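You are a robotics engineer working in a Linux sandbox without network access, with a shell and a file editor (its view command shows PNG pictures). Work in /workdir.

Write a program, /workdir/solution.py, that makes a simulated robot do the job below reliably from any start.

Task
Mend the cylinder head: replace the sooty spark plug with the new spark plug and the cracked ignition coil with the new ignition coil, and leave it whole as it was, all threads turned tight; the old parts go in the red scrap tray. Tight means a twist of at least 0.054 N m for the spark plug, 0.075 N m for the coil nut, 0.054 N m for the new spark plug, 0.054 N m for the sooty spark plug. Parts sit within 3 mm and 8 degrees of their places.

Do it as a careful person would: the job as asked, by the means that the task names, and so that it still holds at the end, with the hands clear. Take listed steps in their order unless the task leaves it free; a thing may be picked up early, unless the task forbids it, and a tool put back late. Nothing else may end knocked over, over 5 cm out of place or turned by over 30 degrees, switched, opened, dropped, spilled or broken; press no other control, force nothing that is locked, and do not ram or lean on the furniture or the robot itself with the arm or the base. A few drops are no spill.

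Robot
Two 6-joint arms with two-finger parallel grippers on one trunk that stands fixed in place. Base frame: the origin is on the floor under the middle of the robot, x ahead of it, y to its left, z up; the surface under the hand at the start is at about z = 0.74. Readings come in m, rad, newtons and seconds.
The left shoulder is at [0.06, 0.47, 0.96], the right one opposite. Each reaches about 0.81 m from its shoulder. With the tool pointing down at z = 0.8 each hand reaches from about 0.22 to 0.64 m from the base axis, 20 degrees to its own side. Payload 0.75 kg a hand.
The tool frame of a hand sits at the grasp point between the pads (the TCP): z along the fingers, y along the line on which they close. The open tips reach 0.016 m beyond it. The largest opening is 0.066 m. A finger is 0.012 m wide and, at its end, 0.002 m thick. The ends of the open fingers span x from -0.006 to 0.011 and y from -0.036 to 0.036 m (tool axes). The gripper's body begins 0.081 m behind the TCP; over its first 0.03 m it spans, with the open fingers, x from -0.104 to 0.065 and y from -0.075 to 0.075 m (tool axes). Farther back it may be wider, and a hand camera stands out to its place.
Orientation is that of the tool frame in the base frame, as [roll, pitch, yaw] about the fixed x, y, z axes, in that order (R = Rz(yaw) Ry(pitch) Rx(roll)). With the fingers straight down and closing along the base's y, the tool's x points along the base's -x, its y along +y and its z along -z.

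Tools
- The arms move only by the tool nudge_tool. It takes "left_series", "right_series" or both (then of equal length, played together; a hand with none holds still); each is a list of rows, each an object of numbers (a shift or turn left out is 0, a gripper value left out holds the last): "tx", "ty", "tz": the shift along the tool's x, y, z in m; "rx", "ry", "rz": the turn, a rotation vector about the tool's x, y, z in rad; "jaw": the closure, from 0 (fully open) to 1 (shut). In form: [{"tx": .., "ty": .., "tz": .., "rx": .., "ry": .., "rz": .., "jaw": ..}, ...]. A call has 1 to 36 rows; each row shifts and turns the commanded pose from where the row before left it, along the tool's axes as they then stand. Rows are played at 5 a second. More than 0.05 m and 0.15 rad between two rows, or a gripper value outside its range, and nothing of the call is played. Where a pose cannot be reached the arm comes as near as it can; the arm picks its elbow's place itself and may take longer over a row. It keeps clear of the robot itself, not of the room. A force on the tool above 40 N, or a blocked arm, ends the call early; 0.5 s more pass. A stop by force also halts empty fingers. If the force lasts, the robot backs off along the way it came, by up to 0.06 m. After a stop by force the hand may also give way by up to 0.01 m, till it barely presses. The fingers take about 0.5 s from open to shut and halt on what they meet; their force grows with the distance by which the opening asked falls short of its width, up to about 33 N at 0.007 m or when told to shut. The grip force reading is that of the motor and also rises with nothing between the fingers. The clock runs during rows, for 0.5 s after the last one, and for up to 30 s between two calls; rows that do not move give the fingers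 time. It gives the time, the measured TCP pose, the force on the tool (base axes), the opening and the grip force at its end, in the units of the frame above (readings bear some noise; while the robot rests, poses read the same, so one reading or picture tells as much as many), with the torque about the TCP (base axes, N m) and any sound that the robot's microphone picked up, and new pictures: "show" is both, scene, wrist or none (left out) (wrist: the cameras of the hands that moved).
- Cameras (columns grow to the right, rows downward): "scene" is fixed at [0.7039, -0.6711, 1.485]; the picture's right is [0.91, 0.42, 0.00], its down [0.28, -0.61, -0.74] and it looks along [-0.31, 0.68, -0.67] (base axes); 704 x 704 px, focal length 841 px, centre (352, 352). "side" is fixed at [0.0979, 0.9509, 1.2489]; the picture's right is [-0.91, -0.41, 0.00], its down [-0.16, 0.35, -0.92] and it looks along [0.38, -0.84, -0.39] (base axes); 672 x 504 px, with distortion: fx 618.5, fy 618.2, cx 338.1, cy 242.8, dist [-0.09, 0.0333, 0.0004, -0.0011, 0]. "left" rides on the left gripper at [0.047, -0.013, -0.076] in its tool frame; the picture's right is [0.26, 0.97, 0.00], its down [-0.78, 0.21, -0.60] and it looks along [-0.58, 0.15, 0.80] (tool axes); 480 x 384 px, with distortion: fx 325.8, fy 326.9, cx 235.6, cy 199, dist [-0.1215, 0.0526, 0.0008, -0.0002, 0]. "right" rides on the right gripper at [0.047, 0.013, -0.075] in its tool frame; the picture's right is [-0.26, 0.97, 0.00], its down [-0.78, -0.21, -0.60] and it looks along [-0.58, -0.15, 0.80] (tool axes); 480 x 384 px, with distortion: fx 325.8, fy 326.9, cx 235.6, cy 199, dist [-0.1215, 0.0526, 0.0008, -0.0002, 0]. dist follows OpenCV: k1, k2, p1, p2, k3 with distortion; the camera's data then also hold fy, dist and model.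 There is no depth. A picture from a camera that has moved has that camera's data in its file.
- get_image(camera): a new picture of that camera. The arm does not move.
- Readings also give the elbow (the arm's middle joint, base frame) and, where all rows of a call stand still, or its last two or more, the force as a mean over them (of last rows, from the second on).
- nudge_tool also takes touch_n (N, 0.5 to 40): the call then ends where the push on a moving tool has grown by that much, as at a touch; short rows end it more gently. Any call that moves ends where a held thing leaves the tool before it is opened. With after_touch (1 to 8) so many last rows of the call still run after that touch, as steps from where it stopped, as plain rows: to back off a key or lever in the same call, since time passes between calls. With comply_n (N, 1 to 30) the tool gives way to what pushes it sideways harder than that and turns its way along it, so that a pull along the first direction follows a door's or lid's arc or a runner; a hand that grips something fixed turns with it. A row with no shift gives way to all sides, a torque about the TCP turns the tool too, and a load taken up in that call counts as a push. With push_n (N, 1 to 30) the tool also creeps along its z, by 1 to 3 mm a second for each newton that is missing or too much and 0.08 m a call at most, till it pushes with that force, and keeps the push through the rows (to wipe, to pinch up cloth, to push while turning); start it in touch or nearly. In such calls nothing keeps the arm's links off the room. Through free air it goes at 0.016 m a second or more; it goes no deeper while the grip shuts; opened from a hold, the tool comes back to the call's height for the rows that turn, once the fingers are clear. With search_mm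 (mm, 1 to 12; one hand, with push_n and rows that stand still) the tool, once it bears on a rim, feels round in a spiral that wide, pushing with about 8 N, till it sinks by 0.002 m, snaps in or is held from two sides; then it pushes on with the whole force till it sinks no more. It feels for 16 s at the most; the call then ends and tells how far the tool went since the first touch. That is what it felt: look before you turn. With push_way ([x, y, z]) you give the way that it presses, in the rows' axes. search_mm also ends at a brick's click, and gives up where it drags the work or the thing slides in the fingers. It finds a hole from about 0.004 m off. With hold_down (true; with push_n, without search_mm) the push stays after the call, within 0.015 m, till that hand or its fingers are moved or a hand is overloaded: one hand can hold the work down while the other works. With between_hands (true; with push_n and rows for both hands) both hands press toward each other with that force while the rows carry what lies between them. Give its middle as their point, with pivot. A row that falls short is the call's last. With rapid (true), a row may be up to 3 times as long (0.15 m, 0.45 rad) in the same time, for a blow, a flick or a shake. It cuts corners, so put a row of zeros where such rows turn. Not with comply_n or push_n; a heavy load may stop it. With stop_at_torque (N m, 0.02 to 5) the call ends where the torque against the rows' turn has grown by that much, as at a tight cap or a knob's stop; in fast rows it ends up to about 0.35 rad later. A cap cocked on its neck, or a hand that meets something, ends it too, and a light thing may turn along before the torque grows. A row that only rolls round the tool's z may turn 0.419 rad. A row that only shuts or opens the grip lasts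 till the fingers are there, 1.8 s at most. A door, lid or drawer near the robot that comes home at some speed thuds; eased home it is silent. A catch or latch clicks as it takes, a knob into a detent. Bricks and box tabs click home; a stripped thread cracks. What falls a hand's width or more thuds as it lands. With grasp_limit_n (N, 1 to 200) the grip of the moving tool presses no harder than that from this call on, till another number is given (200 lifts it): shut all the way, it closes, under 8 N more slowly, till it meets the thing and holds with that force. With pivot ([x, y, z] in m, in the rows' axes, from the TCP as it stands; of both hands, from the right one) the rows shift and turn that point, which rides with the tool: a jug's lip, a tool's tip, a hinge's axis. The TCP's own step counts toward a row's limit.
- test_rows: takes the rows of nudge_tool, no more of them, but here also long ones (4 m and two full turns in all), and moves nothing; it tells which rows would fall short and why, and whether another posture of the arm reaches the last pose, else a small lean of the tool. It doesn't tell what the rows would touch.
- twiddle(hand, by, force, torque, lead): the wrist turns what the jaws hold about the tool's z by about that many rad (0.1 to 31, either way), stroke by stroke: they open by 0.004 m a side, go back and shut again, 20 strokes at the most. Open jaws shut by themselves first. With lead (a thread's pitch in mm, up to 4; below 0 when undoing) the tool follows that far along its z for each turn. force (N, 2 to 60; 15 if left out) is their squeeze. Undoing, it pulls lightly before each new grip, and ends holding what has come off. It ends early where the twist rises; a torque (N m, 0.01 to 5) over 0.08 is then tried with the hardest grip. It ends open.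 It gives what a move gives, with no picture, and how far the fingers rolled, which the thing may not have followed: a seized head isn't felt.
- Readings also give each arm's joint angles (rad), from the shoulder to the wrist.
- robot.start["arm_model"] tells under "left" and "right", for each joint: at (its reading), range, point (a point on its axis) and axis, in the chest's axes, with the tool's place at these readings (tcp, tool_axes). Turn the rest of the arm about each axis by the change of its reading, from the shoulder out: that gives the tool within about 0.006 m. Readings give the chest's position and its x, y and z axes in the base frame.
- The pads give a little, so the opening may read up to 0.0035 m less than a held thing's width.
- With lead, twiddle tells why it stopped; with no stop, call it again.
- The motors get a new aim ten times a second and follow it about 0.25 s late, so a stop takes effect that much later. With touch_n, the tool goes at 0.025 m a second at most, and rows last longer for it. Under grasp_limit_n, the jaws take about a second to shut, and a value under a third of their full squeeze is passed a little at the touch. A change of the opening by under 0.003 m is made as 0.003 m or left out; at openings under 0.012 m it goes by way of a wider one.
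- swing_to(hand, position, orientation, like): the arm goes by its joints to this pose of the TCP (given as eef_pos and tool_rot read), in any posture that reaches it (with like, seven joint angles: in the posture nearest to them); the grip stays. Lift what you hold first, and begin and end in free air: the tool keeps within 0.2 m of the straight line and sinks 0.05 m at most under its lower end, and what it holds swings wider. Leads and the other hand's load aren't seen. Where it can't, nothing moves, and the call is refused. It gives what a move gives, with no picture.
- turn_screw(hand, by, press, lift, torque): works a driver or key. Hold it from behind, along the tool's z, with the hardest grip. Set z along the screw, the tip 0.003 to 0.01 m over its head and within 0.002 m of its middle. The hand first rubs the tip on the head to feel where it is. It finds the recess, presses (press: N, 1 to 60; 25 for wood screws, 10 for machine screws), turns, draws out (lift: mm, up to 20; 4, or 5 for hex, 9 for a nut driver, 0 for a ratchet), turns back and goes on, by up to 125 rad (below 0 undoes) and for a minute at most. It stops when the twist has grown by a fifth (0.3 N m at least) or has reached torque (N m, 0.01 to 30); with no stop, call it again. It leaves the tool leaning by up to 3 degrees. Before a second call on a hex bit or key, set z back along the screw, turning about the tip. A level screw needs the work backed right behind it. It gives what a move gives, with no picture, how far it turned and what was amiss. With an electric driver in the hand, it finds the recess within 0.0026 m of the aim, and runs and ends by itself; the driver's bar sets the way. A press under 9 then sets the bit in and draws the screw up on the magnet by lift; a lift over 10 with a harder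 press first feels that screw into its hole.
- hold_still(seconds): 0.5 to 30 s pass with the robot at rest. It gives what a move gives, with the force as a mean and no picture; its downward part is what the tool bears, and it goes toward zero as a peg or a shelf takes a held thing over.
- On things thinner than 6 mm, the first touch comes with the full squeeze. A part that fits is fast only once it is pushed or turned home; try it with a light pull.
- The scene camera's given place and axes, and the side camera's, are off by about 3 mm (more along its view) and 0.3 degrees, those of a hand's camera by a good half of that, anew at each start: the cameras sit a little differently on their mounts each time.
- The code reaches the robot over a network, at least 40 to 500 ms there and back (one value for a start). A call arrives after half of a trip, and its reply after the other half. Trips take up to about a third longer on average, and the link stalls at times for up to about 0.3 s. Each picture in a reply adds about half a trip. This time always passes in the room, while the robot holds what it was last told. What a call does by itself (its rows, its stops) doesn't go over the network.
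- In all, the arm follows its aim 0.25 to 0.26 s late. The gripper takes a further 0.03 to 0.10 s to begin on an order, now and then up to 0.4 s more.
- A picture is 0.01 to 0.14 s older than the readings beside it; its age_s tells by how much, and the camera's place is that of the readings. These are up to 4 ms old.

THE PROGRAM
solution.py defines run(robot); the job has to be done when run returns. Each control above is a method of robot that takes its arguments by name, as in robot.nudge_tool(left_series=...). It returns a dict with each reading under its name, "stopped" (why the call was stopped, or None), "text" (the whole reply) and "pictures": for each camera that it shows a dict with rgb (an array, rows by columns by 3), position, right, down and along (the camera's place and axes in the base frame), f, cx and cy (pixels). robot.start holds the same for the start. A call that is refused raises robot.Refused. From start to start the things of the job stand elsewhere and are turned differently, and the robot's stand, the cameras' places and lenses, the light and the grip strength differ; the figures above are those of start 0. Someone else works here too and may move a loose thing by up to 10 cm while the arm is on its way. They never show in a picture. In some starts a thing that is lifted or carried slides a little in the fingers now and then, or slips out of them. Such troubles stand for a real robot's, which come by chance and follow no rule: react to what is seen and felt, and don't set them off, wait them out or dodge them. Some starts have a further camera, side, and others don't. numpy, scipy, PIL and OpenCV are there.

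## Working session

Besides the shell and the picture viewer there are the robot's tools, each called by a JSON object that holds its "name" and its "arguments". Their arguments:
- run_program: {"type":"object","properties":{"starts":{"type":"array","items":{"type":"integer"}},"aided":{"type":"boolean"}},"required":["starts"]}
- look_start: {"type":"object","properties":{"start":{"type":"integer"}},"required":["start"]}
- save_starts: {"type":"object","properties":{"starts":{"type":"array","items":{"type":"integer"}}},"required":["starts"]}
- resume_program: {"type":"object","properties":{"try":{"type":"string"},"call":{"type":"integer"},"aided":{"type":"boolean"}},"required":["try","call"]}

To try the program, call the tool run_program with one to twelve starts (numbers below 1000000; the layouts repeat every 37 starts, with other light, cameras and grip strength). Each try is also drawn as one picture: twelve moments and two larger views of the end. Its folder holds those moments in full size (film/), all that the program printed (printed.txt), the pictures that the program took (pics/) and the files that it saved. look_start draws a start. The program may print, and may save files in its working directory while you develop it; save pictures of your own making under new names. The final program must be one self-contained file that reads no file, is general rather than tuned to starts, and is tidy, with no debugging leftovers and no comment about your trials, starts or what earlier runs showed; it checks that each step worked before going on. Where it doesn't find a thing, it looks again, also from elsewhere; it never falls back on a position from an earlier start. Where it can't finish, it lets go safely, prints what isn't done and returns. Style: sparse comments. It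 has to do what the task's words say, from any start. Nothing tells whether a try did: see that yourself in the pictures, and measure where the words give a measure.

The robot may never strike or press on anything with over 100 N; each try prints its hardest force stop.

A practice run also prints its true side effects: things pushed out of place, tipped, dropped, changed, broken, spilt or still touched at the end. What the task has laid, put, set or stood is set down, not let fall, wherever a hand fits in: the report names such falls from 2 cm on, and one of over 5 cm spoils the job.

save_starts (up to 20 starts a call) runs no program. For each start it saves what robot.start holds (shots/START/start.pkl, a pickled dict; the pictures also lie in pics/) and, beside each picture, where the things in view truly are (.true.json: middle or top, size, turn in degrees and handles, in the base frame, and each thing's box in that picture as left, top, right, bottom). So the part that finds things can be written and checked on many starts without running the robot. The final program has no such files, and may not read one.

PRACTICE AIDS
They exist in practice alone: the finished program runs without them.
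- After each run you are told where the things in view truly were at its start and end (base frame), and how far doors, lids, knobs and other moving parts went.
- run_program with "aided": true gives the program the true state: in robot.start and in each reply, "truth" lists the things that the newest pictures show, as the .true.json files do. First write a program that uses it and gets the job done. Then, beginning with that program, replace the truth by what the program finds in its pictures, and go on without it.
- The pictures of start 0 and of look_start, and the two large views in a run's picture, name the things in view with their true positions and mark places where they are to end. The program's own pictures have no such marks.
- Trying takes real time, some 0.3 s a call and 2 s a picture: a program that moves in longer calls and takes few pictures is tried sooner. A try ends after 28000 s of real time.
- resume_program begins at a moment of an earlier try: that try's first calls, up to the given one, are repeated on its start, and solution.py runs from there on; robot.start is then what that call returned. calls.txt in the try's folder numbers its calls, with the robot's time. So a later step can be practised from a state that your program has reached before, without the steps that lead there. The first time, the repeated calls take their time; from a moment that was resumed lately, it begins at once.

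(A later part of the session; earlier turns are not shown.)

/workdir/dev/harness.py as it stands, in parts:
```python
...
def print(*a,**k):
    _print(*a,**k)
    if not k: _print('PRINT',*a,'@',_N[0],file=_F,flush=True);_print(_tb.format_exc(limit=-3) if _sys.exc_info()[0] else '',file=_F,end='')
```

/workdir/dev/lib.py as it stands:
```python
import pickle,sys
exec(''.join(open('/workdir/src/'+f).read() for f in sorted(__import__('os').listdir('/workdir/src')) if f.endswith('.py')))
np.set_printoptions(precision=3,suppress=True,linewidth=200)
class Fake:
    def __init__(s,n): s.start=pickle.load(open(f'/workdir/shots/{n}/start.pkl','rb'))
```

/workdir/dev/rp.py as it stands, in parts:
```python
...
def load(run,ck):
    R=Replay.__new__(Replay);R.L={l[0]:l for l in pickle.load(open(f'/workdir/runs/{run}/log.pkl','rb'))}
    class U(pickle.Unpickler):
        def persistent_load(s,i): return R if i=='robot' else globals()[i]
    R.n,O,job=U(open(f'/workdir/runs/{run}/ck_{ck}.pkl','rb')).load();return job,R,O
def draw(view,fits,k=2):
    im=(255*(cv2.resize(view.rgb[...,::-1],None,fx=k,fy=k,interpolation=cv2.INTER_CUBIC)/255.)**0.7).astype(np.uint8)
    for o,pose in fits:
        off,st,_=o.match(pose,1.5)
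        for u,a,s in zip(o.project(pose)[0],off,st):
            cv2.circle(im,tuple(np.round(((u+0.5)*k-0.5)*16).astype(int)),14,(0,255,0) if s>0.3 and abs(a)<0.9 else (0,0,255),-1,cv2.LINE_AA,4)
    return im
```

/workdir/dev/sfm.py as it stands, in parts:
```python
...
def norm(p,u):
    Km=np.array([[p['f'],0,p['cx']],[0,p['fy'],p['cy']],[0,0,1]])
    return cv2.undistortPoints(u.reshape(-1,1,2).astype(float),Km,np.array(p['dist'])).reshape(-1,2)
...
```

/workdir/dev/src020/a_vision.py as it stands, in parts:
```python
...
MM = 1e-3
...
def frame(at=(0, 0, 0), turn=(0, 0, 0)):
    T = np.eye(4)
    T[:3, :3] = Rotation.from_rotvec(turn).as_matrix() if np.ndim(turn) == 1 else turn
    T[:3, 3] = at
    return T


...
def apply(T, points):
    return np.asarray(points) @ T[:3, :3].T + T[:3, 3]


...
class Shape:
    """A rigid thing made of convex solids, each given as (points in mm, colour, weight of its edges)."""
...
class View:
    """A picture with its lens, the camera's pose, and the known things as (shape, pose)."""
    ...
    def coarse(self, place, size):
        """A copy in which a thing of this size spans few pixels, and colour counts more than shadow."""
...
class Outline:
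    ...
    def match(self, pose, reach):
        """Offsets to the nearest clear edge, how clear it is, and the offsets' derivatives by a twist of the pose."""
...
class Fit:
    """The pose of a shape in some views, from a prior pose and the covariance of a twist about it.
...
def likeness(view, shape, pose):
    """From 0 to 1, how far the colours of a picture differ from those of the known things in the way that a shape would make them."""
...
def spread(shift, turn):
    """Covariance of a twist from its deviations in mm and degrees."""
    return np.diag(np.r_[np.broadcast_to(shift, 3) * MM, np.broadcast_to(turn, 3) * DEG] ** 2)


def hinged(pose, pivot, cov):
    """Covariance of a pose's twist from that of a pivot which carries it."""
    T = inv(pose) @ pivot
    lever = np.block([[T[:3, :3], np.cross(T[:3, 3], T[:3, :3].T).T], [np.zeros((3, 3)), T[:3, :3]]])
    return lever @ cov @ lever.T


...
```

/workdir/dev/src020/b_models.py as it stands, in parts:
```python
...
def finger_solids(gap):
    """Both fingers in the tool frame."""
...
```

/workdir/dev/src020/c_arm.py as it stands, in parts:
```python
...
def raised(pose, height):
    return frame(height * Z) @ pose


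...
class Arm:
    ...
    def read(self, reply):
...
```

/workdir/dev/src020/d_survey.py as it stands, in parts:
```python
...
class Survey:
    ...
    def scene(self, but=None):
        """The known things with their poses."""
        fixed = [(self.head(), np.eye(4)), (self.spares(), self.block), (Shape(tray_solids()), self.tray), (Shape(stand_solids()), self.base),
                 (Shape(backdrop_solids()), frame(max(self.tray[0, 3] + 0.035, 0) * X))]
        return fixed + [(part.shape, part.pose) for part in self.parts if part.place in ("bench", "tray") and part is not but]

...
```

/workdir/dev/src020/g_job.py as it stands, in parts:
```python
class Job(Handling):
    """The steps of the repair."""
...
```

```bash
cd /workdir; cat > dev/t11.py <<'E'
exec(open('/workdir/dev/rp.py').read())
def setup(c):
    job=Job(Fake(0));job.block,job.tray,job.base=c['block'],c['tray'],c['base']
    for p,(a,b,h) in zip(job.parts,c['parts']): p.place,p.pose,p.home=a,b,h
    part=[p for p in job.parts if p.name==c['name']][0]
    things=[(Shape(finger_solids(.066)),None)]
    full=[View(pic,pose,[(things[0][0],fp),*job.scene(part)]) for pic,pose,fp in c['views']]
    return job,part,full
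if __name__=='__main__':
  c=pickle.load(open('/workdir/dev/cap_020_502d.pkl','rb'))[-1]
  job,part,full=setup(c);views=[v.coarse(c['place'],part.size) for v in full];ims=[]
  for vs,name in((views,'coarse'),(full,'full')):
    for h in (0,.003,.006,.009):
        pose=raised(part.seat,h)
        f=Fit(vs,part.shape,pose,hinged(pose,frame(apply(pose,part.shape.middle)),spread(2,3)),bold=True)
        g=Fit(vs,part.shape,pose,spread((0.4, 0.4, 2), (1, 1, 6)))
        print(name,h,round(f.quality,2),f.count,[round(likeness(v,part.shape,f.pose),2) for v in vs],f.pose[:3,3]/MM,round(g.quality,2),g.pose[:3,3]/MM)
        if h==0 and name=='full': ims=[draw(v,[(o,f.pose)])[20:420,240:740] for v,o in zip(full,f.outlines)]
  cv2.imwrite('/workdir/dev/m.png',np.hstack(ims))
E
python3 dev/t11.py; grep -h "height_of" runs/0{15,19,20}*/trace.txt | awk '{k=$2" "$3; n[k]++; if($NF=="None")z[k]++} END{for(k in n)print k,n[k],z[k]+0}'
```

```text
coarse 0 0.57 107 [np.float64(0.68), np.float64(0.68)] [-0.132 -0.902 59.248] 0.55 [-0.027 -0.245 59.237]
coarse 0.003 0.67 108 [np.float64(0.66), np.float64(0.71)] [-0.564 -0.999 59.58 ] 0.58 [-0.048 -0.311 59.558]
coarse 0.006 0.69 107 [np.float64(0.65), np.float64(0.7)] [-0.654 -0.832 59.316] 0.56 [-0.026 -0.235 60.267]
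coarse 0.009 0.52 119 [np.float64(0.67), np.float64(0.51)] [-2.059 -0.445 66.046] 0.38 [-0.532 -0.148 64.906]
full 0 0.63 161 [np.float64(0.68), np.float64(0.7)] [-0.497 -0.923 59.264] 0.55 [-0.133 -0.322 58.848]
full 0.003 0.7 161 [np.float64(0.69), np.float64(0.69)] [-0.387 -0.983 59.527] 0.56 [-0.055 -0.271 59.026]
full 0.006 0.59 154 [np.float64(0.69), np.float64(0.7)] [-0.098 -1.186 59.224] 0.55 [-0.099 -0.167 59.796]
full 0.009 0.24 156 [np.float64(0.61), np.float64(0.62)] [ 1.248  0.118 66.241] 0.26 [-0.278  0.015 65.651]
coil nut 23 0
new spark 21 15
new ignition 24 1
```

View /workdir/dev/m.png

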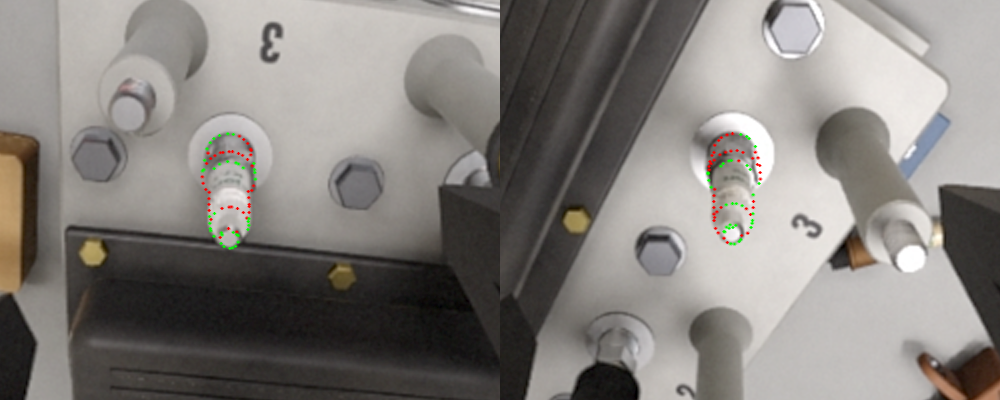

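```bash
cd /workdir; cat > dev/t12.py <<'E'
import pickle,glob,re,numpy as np
out={'p':[],'n':[]}
for d in sorted(glob.glob('/workdir/runs/0[12][590]_*')):
    try: L={l[0]:l[3] for l in pickle.load(open(d+'/log.pkl','rb'))}
    except Exception: continue
    who={}
    for l in open(d+'/trace.txt'):
        m=re.match(r'#(\d+) \d+s R (\w+) ',l)
        if m: who[int(m[1])]=m[2]
    start=None
    for n in sorted(who):
        if who[n] in('strokes','feel_seat') and who.get(n-1)=='wind_back': start=n-1
        if who[n]=='wind_back' and who.get(n-1) in('strokes','feel_seat') and start:
            g=L[n-1]['right_finger_gap'];v=np.linalg.norm(np.subtract(L[n-1]['right_eef_pos'],L[start]['right_eef_pos'])[:2])*1e3
            out['p' if g<.0105 else 'n'].append(v)
            if v>3.5: print(d[-12:],n,round(v,1),g)
for k,v in out.items(): print(k,len(v),np.percentile(v,[50,90,99,100]).round(1))
E
python3 dev/t12.py
```

```text
015_start107 216 8.2 0.0006
019_start404 39 10.1 0.0181
019_start404 50 5.6 0.0137
019_start404 54 4.0 0.012
019_start404 258 4.0 0.0149
020_start502 340 9.9 0.0
020_start502 362 3.6 0.0
020_start502 369 4.6 0.0
p 235 [0.5 1.1 4.3 9.9]
n 401 [ 0.6  1.3  2.9 10.1]
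```

```bash
cd /workdir; wc -l src/*.py; cat src/c_arm.py
```

```text
  324 src/a_vision.py
  145 src/b_models.py
  426 src/c_arm.py
  202 src/d_survey.py
  189 src/e_search.py
  257 src/f_handling.py
  241 src/g_job.py
 1784 total


class Trouble(Exception):
    """A step that could not be done."""


def downward(at, yaw=0.0, lean=(0, 0, 0)):
    """Tool pose with the fingers down and the hand camera towards the robot at yaw 0, then leant by a rotation vector."""
    return frame(at, (frame(turn=lean) @ frame(turn=yaw * Z))[:3, :3] @ np.diag([-1.0, 1, -1]))


def between(a, b, share):
    step = frame(turn=share * rotvec(inv(a) @ b))
    return frame(a[:3, 3] + share * (b[:3, 3] - a[:3, 3]), (a @ step)[:3, :3])


def raised(pose, height):
    return frame(height * Z) @ pose


def backed(pose, distance):
    return pose @ frame(-distance * Z)


def tilt(pose):
    return np.arccos(np.clip(pose[2, 2], -1, 1))


def lowest(pose, points):
    return apply(pose, points)[:, 2].min()


def outside(points, low, high):
    """Distance of points from a box, below zero inside it."""
    beyond = np.maximum(np.array(low) - points, points - np.array(high))
    return length(beyond.clip(0)) + beyond.max(-1).clip(max=0)


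def heading(pose):
    return np.arctan2(pose[1, 0], pose[0, 0])


def headed(pose, yaw):
    return pose @ frame(turn=(yaw - heading(pose)) * Z)


class Arm:
    """One arm. Its poses are true ones in the work frame, from the readings and what its camera has shown."""

    STRAY = spread(0.4, 0.12)
    OPEN = 0.066
    USUAL = np.array([0.9, 0.2, 1.35, 0, 1.6, 0])
    STIFFNESS = np.array([60, 165, 125, 20, 55, 10])
    SCATTER = np.array([1, 3, 3, 1.5, 2, 1.5]) * 1e-3

    def __init__(self, robot, side):
        self.robot, self.side = robot, side
        start = robot.start
        model = start["arm_model"][side]
        self.joints = [k for k, (low, high) in enumerate(model["range"]) if high > low]
        chest = frame(start["chest position"], np.transpose(start["chest axes"]))
        self.zero, self.limits = (np.array(model[key])[self.joints] for key in ("at", "range"))
        self.pivots = apply(chest, model["point"])[self.joints]
        self.axes = unit(np.array(model["axis"])[self.joints] @ chest[:3, :3].T)
        self.home = chest @ frame(model["tcp"], Rotation.from_matrix(np.transpose(model["tool_axes"])).as_matrix())
        self.held = self.other = None
        self.read(start)
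        # Friction leaves each joint in a band about its command: the band's middle, and its width against the usual one.
        self.aim, self.band = self.q, np.tile([0.0, 1.0], (6, 1))
        self.band_cov = np.array([np.diag([2 * scatter, 0.3]) ** 2 for scatter in self.SCATTER])
        self.base = np.eye(4)
        picture = start["pictures"][side]
        axes = Rotation.from_matrix(np.transpose([picture[key] for key in ("right", "down", "along")])).as_matrix()
        self.nominal_mount = inv(self.reading) @ frame(picture["position"], axes)
        # Errors of the joints' zeros, the base in the work frame, the camera's mount and the pose of the moment.
        self.errors = np.zeros(24)
        self.cov = block_diag(np.diag(np.array([25, 8, 8, 50, 25, 45]) ** 2 * 1e-6),
                              spread((20, 20, 5), (0.3, 0.3, 4)), spread(2, 0.25), self.STRAY)

    def forward(self, q):
        pose, axes, pivots = np.eye(4), [], []
        for turn, axis, pivot in zip(Rotation.from_rotvec(self.axes * (q - self.zero)[:, None]).as_matrix(), self.axes, self.pivots):
            axes.append(pose[:3, :3] @ axis)
            pivots.append(apply(pose, pivot))
            pose = pose @ frame(pivot - turn @ pivot, turn)
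        pose = pose @ self.home
        return pose, np.vstack([np.cross(axes, pose[:3, 3] - pivots).T, np.transpose(axes)])

    def inverse(self, goal, q):
        scale = np.array([1, 1, 1, 0.2, 0.2, 0.2])
        for _ in range(60):
            pose, jacobian = self.forward(q)
            miss = scale * np.r_[goal[:3, 3] - pose[:3, 3], rotvec(goal @ inv(pose))]
            if length(miss) < 2e-6:
                return q
            jacobian = jacobian * scale[:, None]
            step = np.linalg.solve(jacobian.T @ jacobian + 1e-5 * np.eye(6), jacobian.T @ miss)
            q = np.clip(q + step * min(1, 0.3 / np.abs(step).max()), *self.limits.T)
        return None

    def read(self, reply):
        self.reply = reply
        self.reading = frame(reply[self.side + "_eef_pos"], Rotation.from_euler("xyz", reply[self.side + "_tool_rot"]).as_matrix())
        q = np.array(reply[self.side + "_joint angles"])[self.joints]
        exact = self.inverse(self.reading, q)
        self.q = q if exact is None else exact
        self.gap = reply[self.side + "_finger_gap"]
        self.force = np.array(reply.get(self.side + "_mean force", reply[self.side + "_wrist_force"]))

    def pose_at(self, q, errors):
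        return frame(errors[6:9], errors[9:12]) @ self.base @ self.forward(q + errors[:6])[0] @ frame(errors[18:21], errors[21:])

    def mount_at(self, errors):
        return frame(errors[12:15], errors[15:18]) @ self.nominal_mount

    @property
    def pose(self):
        return self.pose_at(self.q, self.errors)

    @property
    def camera(self):
        return self.pose @ self.mount_at(self.errors)

    def solve(self, goal, q=None):
        """Joint readings that put the tool at a pose, or None where it is out of easy reach."""
        e = self.errors
        q = self.inverse(inv(frame(e[6:9], e[9:12]) @ self.base) @ goal @ inv(frame(e[18:21], e[21:])), (self.q if q is None else q) + e[:6])
        if q is None:
            return None
        q = q - e[:6]
        room = np.array([0.05, 0.05, 0.2, 0.05, 0.05, 0.05])
        return q if ((q > self.limits[:, 0] + room) & (q < self.limits[:, 1] - room)).all() else None

    def posture(self, goal):
        """The arm's usual joint angles for a pose, or None where there are none or the wrist would be nearly straight."""
        q = self.solve(goal, self.USUAL)
        return q if q is not None and q[4] > 0.25 and abs(q[3]) < 1.7 and abs(q[5]) < 2.85 else None

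    def reaches(self, *goals):
        """Whether the arm can take these poses, and come to the last of them from the height at which it travels."""
        return all(self.posture(goal) is not None for goal in (*goals, raised(goals[-1], max(0.25 - goals[-1][2, 3], 0))))

    def learn(self, pose_of, view, shape, least=0.45, **options):
        """Fit a shape whose pose in the camera's frame depends on the errors, and refine them by it."""
        prior = pose_of(self.errors)
        slope = np.array([twist(inv(prior) @ pose_of(self.errors + 1e-6 * e)) for e in np.eye(24)]).T / 1e-6
        cov = slope @ self.cov @ slope.T + spread(0.05, 0.02)
        fit = Fit([view], shape, view.pose @ prior, cov, **options)
        if fit.quality >= least:
            gain = self.cov @ slope.T @ np.linalg.inv(cov)
            for _ in range(3):
                self.errors = self.errors + gain @ twist(inv(view.pose @ pose_of(self.errors)) @ fit.pose)
            self.cov = self.cov - gain @ (cov - fit.cov) @ gain.T
        return fit

    def send(self, rows, aim, **options):
        """Play rows that take the joints' commands to these angles. False if stopped early."""
        before = self.pose
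        try:
            reply = self.robot.nudge_tool(**{self.side + "_series": rows}, **options)
        except self.robot.Refused as refusal:
            raise Trouble("a move was refused: %s" % refusal)
        self.read(reply)
        self.other.read(reply)
        free = not reply["stopped"] and "out of reach" not in reply["text"]
        self.aim = aim if free else self.q
        moved = twist(inv(before) @ self.pose)
        way = length(moved[:3]) + 0.1 * length(moved[3:5]) + 0.02 * abs(moved[5])
        self.band_cov[:, 0, 0] += self.SCATTER ** 2 * (min(0.05 + way / 0.1, 2) + 2 * (not free))
        fade = np.r_[np.ones(18), np.full(6, 0.97 * np.exp(-way / 0.06))]
        self.errors = self.errors * fade
        self.cov = self.cov * np.outer(fade, fade)
        self.cov[18:, 18:] += (1 - fade[-1] ** 2) * self.STRAY
        for arm in (self, self.other):
            if arm.held and arm.gap < 0.002:
                raise Trouble("the %s slipped out of the fingers" % arm.give_up("lost").name)
        return free

    def play(self, q):
        """By how much friction usually keeps each joint behind its command. It grows with the load."""
        lever = np.abs(self.forward(q)[1][2]).clip(0.1)
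        return np.array([1.5, 32 * lever[1], 28 * lever[2], 2.5, 4.3, 3]) * 1e-3

    def lead(self, q, way):
        return self.band[:, 0] + way * self.band[:, 1] * self.play(q)

    def opening(self, gap):
        return {"jaw": float(np.clip(1 - gap / self.OPEN, 0, 1))}

    @staticmethod
    def roll(angle, pace=0.415):
        marks = np.r_[np.arange(0, abs(angle), pace), abs(angle)]
        return [{"rz": float(step)} for step in np.sign(angle) * np.diff(marks)]

    def spin(self, rows, **options):
        """Rows that only roll the hand and work the jaws. False if stopped early."""
        return self.send(rows, self.aim + sum(row.get("rz", 0) for row in rows) * np.eye(6)[5], **options)

    def jaw(self, gap, **options):
        self.spin([self.opening(gap)], **options)

    def path(self, goals, pace, swing=False):
        """Joint angles for each row through these poses, on straight lines or by the joints, slowing at both ends."""
        path, pose = [self.q], self.pose
        for goal in goals:
            change = twist(inv(pose) @ goal)
            first, last = path[-1], self.posture(goal) if swing else path[-1]
            if last is None:
                return None
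            count = max(length(change[:3]) / pace, length(change[3:5]) / 0.09, abs(change[5]) / 0.1, np.abs(last - first).max() / 0.08)
            for share in np.linspace(0, 1, int(count) + 2)[1:]:
                share -= 0.04 * np.sin(2 * np.pi * share)
                path.append(first + share * (last - first) if swing else self.solve(between(pose, goal, share), path[-1]))
                if path[-1] is None or np.abs(path[-1] - path[-2]).max() > 0.4:
                    return None
            pose = goal
        return path

    def command(self, aims, gap=None, **options):
        poses = [self.forward(q)[0] for q in [self.aim, *aims]]
        steps = [twist(inv(a) @ b) for a, b in zip(poses, poses[1:])]
        rows = [{key: float(v) for key, v in zip(("tx", "ty", "tz", "rx", "ry", "rz"), step) if abs(v) > 1e-9} for step in steps]
        if gap is not None:
            rows[0].update(self.opening(gap))
        rapid = any(length(step[:3]) > 0.049 or length(step[3:]) > 0.149 for step in steps)
        return self.send(rows, aims[-1], rapid=bool(rapid), **options)

    def follow(self, path, feel=False, **options):
        """Go through these joint angles, leading each joint by its play. In free air it ends with the commands centred."""
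        way, aims = np.zeros(6), []
        for a, b in zip(path, path[1:]):
            way = np.clip(way + (b - a) / 0.001, -1, 1)
            aims.append(b + self.lead(b, way))
        if feel:
            return self.command(aims + [aims[-1]] * 3, **options)
        if not self.command(aims + [aims[-1]] * 2 + [path[-1] + self.lead(path[-1], 0)], **options):
            return False
        for k in np.flatnonzero(np.abs(way) == 1) if length(self.force) < 7 else ():
            slope = np.array([1, way[k] * self.play(self.q)[k]])
            variance = slope @ self.band_cov[k] @ slope + self.SCATTER[k] ** 2
            gain = self.band_cov[k] @ slope / variance
            self.band[k] += gain * np.clip(path[-1][k] - self.q[k], -3 * variance ** 0.5, 3 * variance ** 0.5)
            self.band_cov[k] -= np.outer(gain, gain) * variance
        return True

    def move(self, *goals, pace=0.03, swing=False, show="none", **options):
        """Go through these poses. False if stopped early."""
        path = self.path(goals, pace, swing)
        if path is None:
            raise Trouble("a pose is out of reach")
        while len(path) > 34:
            if not self.follow(path[:25], **options):
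                return False
            path = [self.q] + path[25:]
        return self.follow(path, show=show, **options)

    def miss(self, goal):
        return np.r_[goal[:3, 3] - self.pose[:3, 3], rotvec(goal @ inv(self.pose))]

    def trim(self, goal, across=0.7, along=1.3, ahead=0.0):
        """Bring a point ahead of the TCP within so many mm of its goal, sparing the joints with much play."""
        limits = np.array([across * MM, across * MM, along * MM, 1.4 * DEG, 1.4 * DEG, DEG])
        wanted = goal @ frame(ahead * Z)

        def miss(q):
            pose = self.pose_at(q, self.errors) @ frame(ahead * Z)
            return np.r_[wanted[:3, 3] - pose[:3, 3], rotvec(wanted @ inv(pose))] / limits

        for _ in range(6):
            now = miss(self.q)
            if np.abs(now).max() < 1:
                return
            slope = np.array([now - miss(self.q + 1e-5 * e) for e in np.eye(6)]).T / 1e-5
            for spared in ([1, 2], [1], [2], []):
                joints = np.delete(np.eye(6), spared, 0)
                step = np.linalg.lstsq(slope @ joints.T, now, rcond=None)[0] @ joints
                if np.abs(now - slope @ step).max() < 0.85:
                    break
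            if not self.follow([self.q, self.q + step * min(1, 0.12 / np.abs(step).max())]) or length(self.force) > 9:
                return

    def lower(self, goal, early=0.0, late=0.012):
        """Feel down for a rest in short steps. Returns how far above the pose the tool bears on it, or None."""
        for height in np.arange(early - 0.004, -late - 0.001, -0.003):
            free = self.move(raised(goal, height), pace=0.004, feel=True)
            above = -self.miss(goal)[2]
            if not free or self.force[2] > 8 or (self.force[2] > 5 and above > height + 0.0015):
                return above
        return None

    def press(self, force):
        """Push straight down with about this force, on what the tool touches."""
        torque = -force * self.forward(self.q)[1][2]
        aim = self.q + self.lead(self.q, np.clip(torque / 0.5, -1, 1)) + torque / self.STIFFNESS
        return self.command([(self.aim + aim) / 2] + [aim] * 4)

    def ease(self):
        self.command([self.q + self.lead(self.q, 0)])

    def torque(self):
        """The torque with which the hand turns its load clockwise."""
        return self.reply[self.side + "_ft_torque"][2]

    def fingers(self):
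        return Shape(finger_solids(self.gap)), self.pose

    def bare_view(self, things=()):
        if self.side not in self.reply.get("pictures", {}):
            self.reply = dict(self.reply, pictures=self.robot.get_image(camera=self.side)["pictures"])
        return View(self.reply["pictures"][self.side], self.camera, things)

    def view(self, things=()):
        """What the camera shows now, knowing of the fingers, what they hold, and these things."""
        held = [(self.held.shape, self.pose @ self.held.pose)] if self.held else []
        return self.bare_view([self.fingers(), *held, *things])

    def see_held(self, things=()):
        """Fit the held part, which may have slid down or swung between the pads."""
        part, hand, pads = self.held, self.pose, frame(0.012 * Z)
        cov = hinged(part.pose, pads, spread((0.6, 0.3, 2.5), (0.3, 1, 0.5)))
        view = self.bare_view([self.fingers(), *things])
        slips = [raised(hand, -slide * MM) for slide in (0, -3, 3, 6, 9, 12, 15)]
        slips += [hand @ pads @ frame(turn=swing * DEG * Y) @ inv(pads) for swing in (5, -5, 10, -10, 17, -17)]
        before, score = part.pose, 0.45
        for handicap, slip in zip([0] + [0.06] * len(slips), slips):
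            fit = Fit([view], part.shape, slip @ before, cov, reach=6)
            if fit.quality - handicap > score:
                part.pose, score = inv(hand) @ fit.pose, fit.quality - handicap
            if score > 0.66:
                break

    def footprint(self, mask, dark, half, height, known=None):
        """The likeliest pose of an oblong of one colour on the bench and the share of it that shows; a known pose is favoured."""
        cell, view = 0.003, self.view()
        xs, ys = (view.eye[k] + np.arange(-150, 151) * cell for k in (0, 1))
        cells = np.stack([*np.meshgrid(xs, ys), np.full((301, 301), height)], -1)
        pixels = np.where(unit(cells - view.eye) @ view.pose[:3, 2:3] > 0.7, view.pixel(cells), -9).astype(np.float32)
        votes = cv2.remap(np.where(mask, 1, np.where(dark, 0, -1)).astype(np.float32), pixels[..., 0], pixels[..., 1], cv2.INTER_LINEAR)
        hidden = view.render(view.things[1:], pixels.reshape(-1, 2))[1].reshape(votes.shape) >= 0
        votes *= cv2.dilate(hidden.astype(np.uint8), np.ones((5, 5), np.uint8)) == 0

        def stamp(places):
            beyond = outside(places, -half, half)
            return (np.where(beyond < 0, 1, np.where(beyond < 5 * cell, -1, 0)) * cell ** 2 / (4 * half.prod())).astype(np.float32)

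        reach = int(length(half) / cell) + 6
        grid = np.stack(np.meshgrid(*[np.arange(-reach, reach + 1) * cell] * 2), -1)
        best, share = known, -1 if known is None else 1.25 * (votes * stamp(apply(inv(known), cells)[..., :2])).sum()
        for yaw in np.arange(-90, 90, 5) * DEG:
            score = cv2.filter2D(votes, -1, stamp(grid @ frame(turn=yaw * Z)[:2, :2]), borderType=cv2.BORDER_CONSTANT)
            row, column = np.unravel_index(score.argmax(), score.shape)
            if score.max() > share:
                best, share = frame((xs[column], ys[row], 0), yaw * Z), score.max()
        return best, share

    def go(self, *goals, **options):
        if not self.move(*goals, **options):
            raise Trouble("the arm was stopped on its way: %s" % self.reply["stopped"])

    def travel(self, goal, **options):
        """Go to a pose over everything on the bench."""
        pose, body = self.pose, hand_points(self.gap)
        if self.held:
            body = np.vstack([body, apply(self.held.pose, self.held.shape.points)])
        steps = [between(pose, goal, share) for share in np.linspace(0, 1, 20)]
        swept = np.vstack([apply(step, body) - step[2, 3] * Z for step in steps])
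        over_head = outside(swept[:, :2], (-0.05, -0.05), (0.095, 0.22)) < 0.05
        height = (np.where(over_head, 0.178, 0.09) - swept[:, 2]).max()
        goals = [raised(p, height - p[2, 3]) for p in (pose, goal) if p[2, 3] < height - 0.003] + [goal]
        path = self.path(goals, 0.03)
        if path is None or path[-1][4] < 0:
            start, end = (raised(p, max(0.19 - swept[:, 2].min() - p[2, 3], 0)) for p in (pose, goal))
            self.go(start)
            self.go(end, swing=True)
            goals = [goal]
        self.go(*goals, **options)

    def grips(self, width):
        return -0.0035 < self.gap - width < 0.004

    def hold(self, part):
        self.held, part.pose, part.place = part, inv(self.pose) @ part.pose, "hand"

    def take(self, part, width):
        """Shut the fingers on a part; True where something of its width is between them."""
        self.jaw(0)
        if self.grips(width):
            self.hold(part)
        return self.held is part

    def give_up(self, place):
        part, self.held = self.held, None
        part.pose, part.place = self.pose @ part.pose, place
        return part

    def release(self, place):
        self.give_up(place)
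        self.ease()
        self.jaw(self.gap + 0.016)

    def back_off(self):
        """Draw the hand back from whatever it may touch."""
        if not self.held:
            self.jaw(max(self.gap + 0.008, 0.016))
        for goal in (raised(self.pose, 0.04), backed(self.pose, 0.04))[::1 if self.held else -1]:
            if self.path([goal], 0.01):
                return self.go(goal, pace=0.01)

    def calibrate(self):
        """Find how the camera sits on the hand from the fingers' outline at three openings, beginning with each in turn."""
        errors, cov = self.errors, self.cov
        for _ in range(3):
            looks, results = [], []
            for gap in (0.024, 0.045, self.OPEN):
                self.jaw(gap, show="wrist")
                looks.append((self.bare_view(), self.fingers()[0]))
            for first, reach in itertools.product(range(3), (8, 14)):
                self.errors, self.cov = errors, cov
                fits = [self.learn(lambda e: inv(self.mount_at(e)), *look, least=0.7, **{"search": 24, "reach": reach} if self.errors is errors else {})
                        for look in looks[first:] + looks[:first]]
                results.append((np.mean([fit.quality for fit in fits]), self.errors, self.cov))
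            quality, self.errors, self.cov = max(results, key=lambda result: result[0])
            if quality > 0.82:
                return
            self.spin(self.roll(0.9 if self.q[5] < 1 else -1.8))
        raise Trouble("the %s camera does not show the fingers clearly" % self.side)
```

```bash
cd /workdir; cat src/f_handling.py
```

```text
Grasp = collections.namedtuple("Grasp", "pose width gap")


def from_above(part):
    return Grasp(part.grip, part.width, part.width + 0.012)


class Handling(Search):
    """Taking loose parts up, passing them on and putting them down."""

    def holds(self, part, depth, level=0):
        """Tool poses that have a part between the pads with the fingertips so far beyond its middle, each with its width and a key."""
        for index, (at, turns, width) in enumerate(part.kind.holds):
            for turn, swing in itertools.product(turns or level + np.arange(0, 360, 15), range(-180, 180, 10)):
                pose = downward(np.array(at) * MM, turn * DEG) @ frame(turn=swing * DEG * Y) @ frame((-0.003, 0, depth - FINGERTIP))
                yield pose, width * MM, (index, swing)

    def grasps(self, part, scene):
        """Ways to take a part as it lies, each with a cost and a key that like grasps share."""
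        level = np.arctan2(part.pose[2, 1], part.pose[2, 0]) / DEG
        holds = [hold for hold in self.holds(part, 0.006, level) if tilt(part.pose @ hold[0]) > 125 * DEG]
        for spare in (0.012, 0.005):
            tips = [apply(part.pose @ pose, hand_points(width + spare)[hand_points(width + spare)[:, 2] > 0.015]) for pose, width, _ in holds]
            for (pose, width, key), room in zip(holds, clearance(np.vstack(tips), scene).reshape(len(holds), -1).min(1)):
                tool = part.pose @ pose
                short = max(0.001 - room, 0) / -tool[2, 2]
                if short < 0.005:
                    cost = (np.pi - tilt(tool)) ** 2 + abs(tool[2, 1]) + 0.05 * key[0] + 50 * short - 60 * spare
                    yield cost, key, Grasp(backed(pose, short), width, width + spare)

    def can_take(self, arm, part, grasp, scene):
        pose, hand = part.pose @ grasp.pose, hand_points(grasp.gap)
        hover = backed(pose, 0.03)
        return (part.shape.distance(apply(grasp.pose, hand_points(grasp.width + 0.003))).min() > 0
                and all(is_clear(backed(pose, way), hand, [(part.shape, part.pose)] + scene) for way in (0, 0.01, 0.02, 0.03))
                and all(is_clear(raised(start, way), hand, scene) for start in (pose, hover) for way in (0.02, 0.05, 0.09))
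                and arm.reaches(pose, hover))

    def passing(self, part, hold, gap):
        """Where the right hand offers a part so held, and the left hand's pose on the part, or None."""
        giver, options, scene = inv(hold), [], self.scene(part)
        for taker, width, (_, swing) in self.holds(part, 0.0085):
            up, left = -unit(giver[:3, 2] + taker[:3, 2]), unit(giver[:3, 2] - taker[:3, 2])
            pose = frame(self.from_base(0.3, 0, 0.97), [np.cross(left, up), left, up]) @ frame(-apply(taker, 0.007 * Z))
            angle = np.arccos(np.clip(giver[:3, 2] @ taker[:3, 2], -1, 1))
            if 84 * DEG < angle < 125 * DEG:
                cost = abs(angle - 90 * DEG) + 0.5 * abs(np.cos(swing * DEG)) + 0.2 * ((pose @ giver)[0, 0] - (pose @ taker)[1, 0])
                options.append((cost, pose, taker, width))
        hand, other = hand_points(Arm.OPEN), Shape(hand_solids(gap + 0.016))
        for _, pose, taker, width in sorted(options, key=lambda option: option[0]):
            closing = hand_points(width + 0.003)
            if (part.shape.distance(apply(taker, closing)).min() > 0 and is_clear(pose @ taker, closing, [(other, pose @ giver)], 0.004)
                    and all(is_clear(backed(pose @ taker, way), hand, [(other, pose @ giver), (part.shape, pose)], 0.004) for way in (0, 0.015, 0.035))
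                    and all(is_clear(pose @ tool, hand, scene, 0.01) for tool in (giver, taker))
                    and self.right.reaches(pose @ giver, backed(pose @ giver, 0.05)) and self.left.reaches(pose @ taker, backed(pose @ taker, 0.08))):
                return pose @ giver, taker
        return None

    def hand_over(self):
        """Pass the right hand's part to the left one."""
        right, left, part = self.right, self.left, self.right.held
        self.stand_by(left)
        right.travel(downward((min(self.from_base(0.3, 0, 0)[0], -0.06), 0, 0.25)), show="wrist")
        right.see_held()
        meeting = self.passing(part, part.pose, right.gap)
        if meeting is None:
            raise Trouble("the %s cannot be passed on as it is held" % part.name)
        offer, taker = meeting
        right.go(offer, swing=True, show="wrist")
        right.see_held()
        pose = right.pose @ part.pose
        left.go(backed(pose @ taker, 0.08), swing=True, gap=Arm.OPEN)
        left.go(backed(pose @ taker, 0.035), show="wrist")
        both = Shape(part.solids + placed(finger_solids(right.gap), inv(part.pose)))
        fit = Fit([left.view()], both, pose, spread(4, 1.5), search=20, reach=8)
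        if fit.quality > 0.5:
            pose = fit.pose
        left.go(pose @ taker, pace=0.01)
        left.trim(pose @ taker, across=1.5, along=2)
        left.jaw(0)
        if left.gap < 0.005:
            raise Trouble("the left hand missed the " + part.name)
        right.give_up("hand")
        part.pose = pose
        left.hold(part)
        right.jaw(right.gap + 0.016)
        right.go(backed(right.pose, 0.05), pace=0.02)

    def leans(self, part, hold):
        """Leans of the hand at which a part so held may be let go, the best first, each with a cost."""
        options = []
        for lean in np.arange(-70, 71, 10) * DEG:
            pose = downward((0, 0, 0)) @ frame(turn=lean * Y) @ hold
            if part.scrap:
                cost = 20 * (apply(pose, part.shape.middle)[2] - lowest(pose, part.shape.points))
            else:
                cost = tilt(pose) if tilt(pose) < part.kind.steady else 3 + 2 * abs(tilt(pose) - 95 * DEG)
            options.append((cost + 0.5 * lean ** 2, lean))
        return sorted(options)

    def spots(self, arm, part, upright, scene):
        """Where an arm may put a part: in the tray, in the block, or on a free piece of the bench beside the head."""
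        if arm is self.left:
            spots = apply(self.tray, [(0, y, TRAY_FLOOR) for y in (0.035, -0.035)])
            others = [other.middle for other in self.parts if other.place == "tray"]
            return sorted(spots, key=lambda spot: -sum(length(spot - other) for other in others))
        if part is self.new_plug and upright:
            return [apply(self.block, part.hole[:3, 3])]
        grid = np.array(list(itertools.product(np.arange(0.24, 0.47, 0.02), np.arange(-0.52, 0.11, 0.02), [0])))
        spots = apply(self.base, grid) * [1, 1, 0]
        room = np.min([3 * (grid[:, 0] - 0.22)] + [shape.distance(apply(inv(at), spots + 0.002 * Z)) for shape, at in scene], axis=0)
        cramped = length(grid[:, :2] - arm.pivots[0, :2]) < 0.3
        cost = 0.1 * length(spots) + (spots[:, 1] > -0.1) + cramped - room.clip(max=0.08 if upright else 0.18)
        return spots[np.argsort(cost)[[0, 3, 9, 20, 35, 55]]]

    def placing(self, arm, part, hold, gap, lean, scene):
        """A tool pose of this lean that puts a part down in a clear place, from where it can be taken again, or None."""
        tool = downward((0, 0, 0)) @ frame(turn=lean * Y)
        upright = tilt(tool @ hold) < part.kind.steady
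        if tilt(tool @ hold) < 6 * DEG:
            tool = frame(turn=np.cross((tool @ hold)[:3, 2], Z)) @ tool
        hand, points = hand_points(gap + 0.016), apply(tool @ hold, part.shape.points)
        tool = frame(-np.r_[(points.min(0) + points.max(0))[:2] / 2, points[:, 2].min()]) @ tool
        lifts = [lift for lift in (0, 0.002, 0.004) if is_clear(raised(tool, lift), hand, [])]
        regrips = [tool @ hold @ part.grip] if part is self.new_coil else []
        if not part.scrap and not upright:
            regrips = [downward(tool[:3, 3] * [1, 1, 0] + 0.03 * Z) @ frame(turn=side * 45 * DEG * Y) for side in (1, -1)]
        yaws = sorted(range(-165, 180, 15), key=lambda yaw: abs(abs(yaw) - 90 * (len(regrips) == 2)))
        for spot, yaw in itertools.product(self.spots(arm, part, upright, scene), yaws) if lifts else ():
            outward = self.to_base(spot) - arm.pivots[0]
            place = frame(spot + (lifts[0] + 0.0002) * Z, (np.arctan2(outward[1], outward[0]) + yaw * DEG) * Z)
            goals = [place @ pose for pose in (*regrips, tool, backed(tool, 0.03), raised(tool, 0.04))]
            if all(is_clear(goal, hand, scene) for goal in goals) and arm.reaches(*goals):
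                return place @ tool
        return None

    def plan(self, arm, part):
        """The grasp by which an arm can best take a part up and be rid of it again, or None."""
        scene, passed = self.scene(part), part.scrap and arm is self.right
        grasps = list(self.grasps(part, scene))
        options = [(cost + more, index, lean) for index, (cost, _, grasp) in enumerate(grasps)
                   for more, lean in ([(0, 0)] if passed else self.leans(part, inv(grasp.pose)))]
        takes, fruitless = {}, set()
        for _, index, lean in sorted(options):
            _, key, grasp = grasps[index]
            if (key, lean) in fruitless or len(fruitless) > 40:
                continue
            if index not in takes:
                takes[index] = self.can_take(arm, part, grasp, scene)
            if takes[index]:
                hold = inv(grasp.pose)
                if (self.passing(part, hold, grasp.width) if passed else self.placing(arm, part, hold, grasp.width, lean, scene)) is not None:
                    return grasp
                fruitless.add((key, lean))
        return None

    def reach_for(self, arm, grip, gap, look, hover):
        """Bring the open fingers round a part, steered by what the camera shows on the way."""
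        arm.travel(backed(grip(), hover), gap=gap, show="wrist")
        for _ in range(6):
            look()
            off = twist(inv(arm.pose) @ grip())
            if length(off[:2]) < 0.005 and length(off[3:]) < 10 * DEG:
                arm.trim(backed(grip(), hover - 0.002), across=1, along=4)
                if arm.move(grip(), pace=0.007) and arm.force[2] < 6:
                    return arm.trim(grip())
                arm.go(backed(arm.pose, 0.01))
            goal = backed(grip(), hover)
            (arm.go if length(arm.miss(goal)[:3]) < 0.03 else arm.travel)(goal, show="wrist")
        raise Trouble("the fingers did not get round a part")

    def pick(self, arm, part, grasp):
        """Take up a part from the block or from where it lies."""
        def grip():
            return (self.in_block(part) if part.place == "block" else part.pose) @ grasp.pose

        def look():
            if part.place != "block":
                return self.refit(arm, part)
            if not self.see_block():
                self.find_block()
                arm.travel(raised(grip(), 0.07), show="wrist")
                return self.see_block()
            return True

        arm.travel(raised(backed(grip(), 0.03), 0.05), gap=Arm.OPEN, pace=0.04, show="wrist")
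        if not look():
            raise Trouble("the %s is not where it was" % part.name)
        self.reach_for(arm, grip, grasp.gap + 0.012 * (part.place == "block"), look, hover=0.03)
        part.pose, away = grip() @ inv(grasp.pose), backed if part.place == "block" else raised
        if not arm.take(part, grasp.width):
            raise Trouble("the fingers missed the " + part.name)
        arm.go(away(arm.pose, 0.045), pace=0.008)

    def put_down(self, arm):
        """Set the held part down where it belongs for now."""
        part, to_tray = arm.held, arm is self.left

        def choose():
            scene = self.scene()
            for _, lean in self.leans(part, part.pose):
                pose = self.placing(arm, part, part.pose, arm.gap, lean, scene)
                if pose is not None:
                    return pose
            raise Trouble("there is no room to put the %s down" % part.name)

        for _ in range(3):
            if to_tray:
                self.find_tray()
            arm.travel(raised(choose(), 0.09), pace=0.04, show="wrist")
            if not to_tray or self.see_tray()[0] is self.tray:
                break
        if arm is self.right:
            self.see_block()
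        arm.see_held()
        goal = choose()
        in_block = part is self.new_plug and tilt(goal @ part.pose) < DEG
        arm.travel(raised(goal, 0.03))
        if in_block:
            arm.trim(raised(goal, 0.03), along=3)
        above = arm.lower(goal, early=0.026 if in_block else 0.012)
        if above is None or above > 0.017:
            raise Trouble("the %s did not come to rest where it should" % part.name)
        arm.release("tray" if to_tray else "bench")
        if not to_tray:
            self.accept(part, raised(part.pose, -above))
        arm.go(backed(arm.pose, 0.03), raised(backed(arm.pose, 0.03), 0.02), pace=0.015, show="wrist")

    def recover(self, part):
        """After a mishap: free the hands, find the part, and bring it to where its step can begin again."""
        for arm in (self.left, self.right):
            arm.back_off()
        for _ in range(6):
            for arm in (self.left, self.right):
                if arm.held:
                    self.stand_by(arm.other)
                    self.put_down(arm)
            if part.scrap and part.place == "tray":
                return
            self.locate(part)
            if part.place in ("head", "block") or (part.scrap and part.place == "tray"):
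                return
            if not part.scrap and tilt(part.pose) < DEG and self.can_take(self.right, part, from_above(part), self.scene(part)):
                return
            for arm in [self.left] * part.scrap + [self.right]:
                grasp = self.plan(arm, part)
                if grasp:
                    break
            else:
                raise Trouble("the %s lies where the hands cannot take it" % part.name)
            self.stand_by(arm.other)
            self.pick(arm, part, grasp)
            if part.scrap and self.right.held:
                self.hand_over()
        raise Trouble("the %s could not be set right" % part.name)
```

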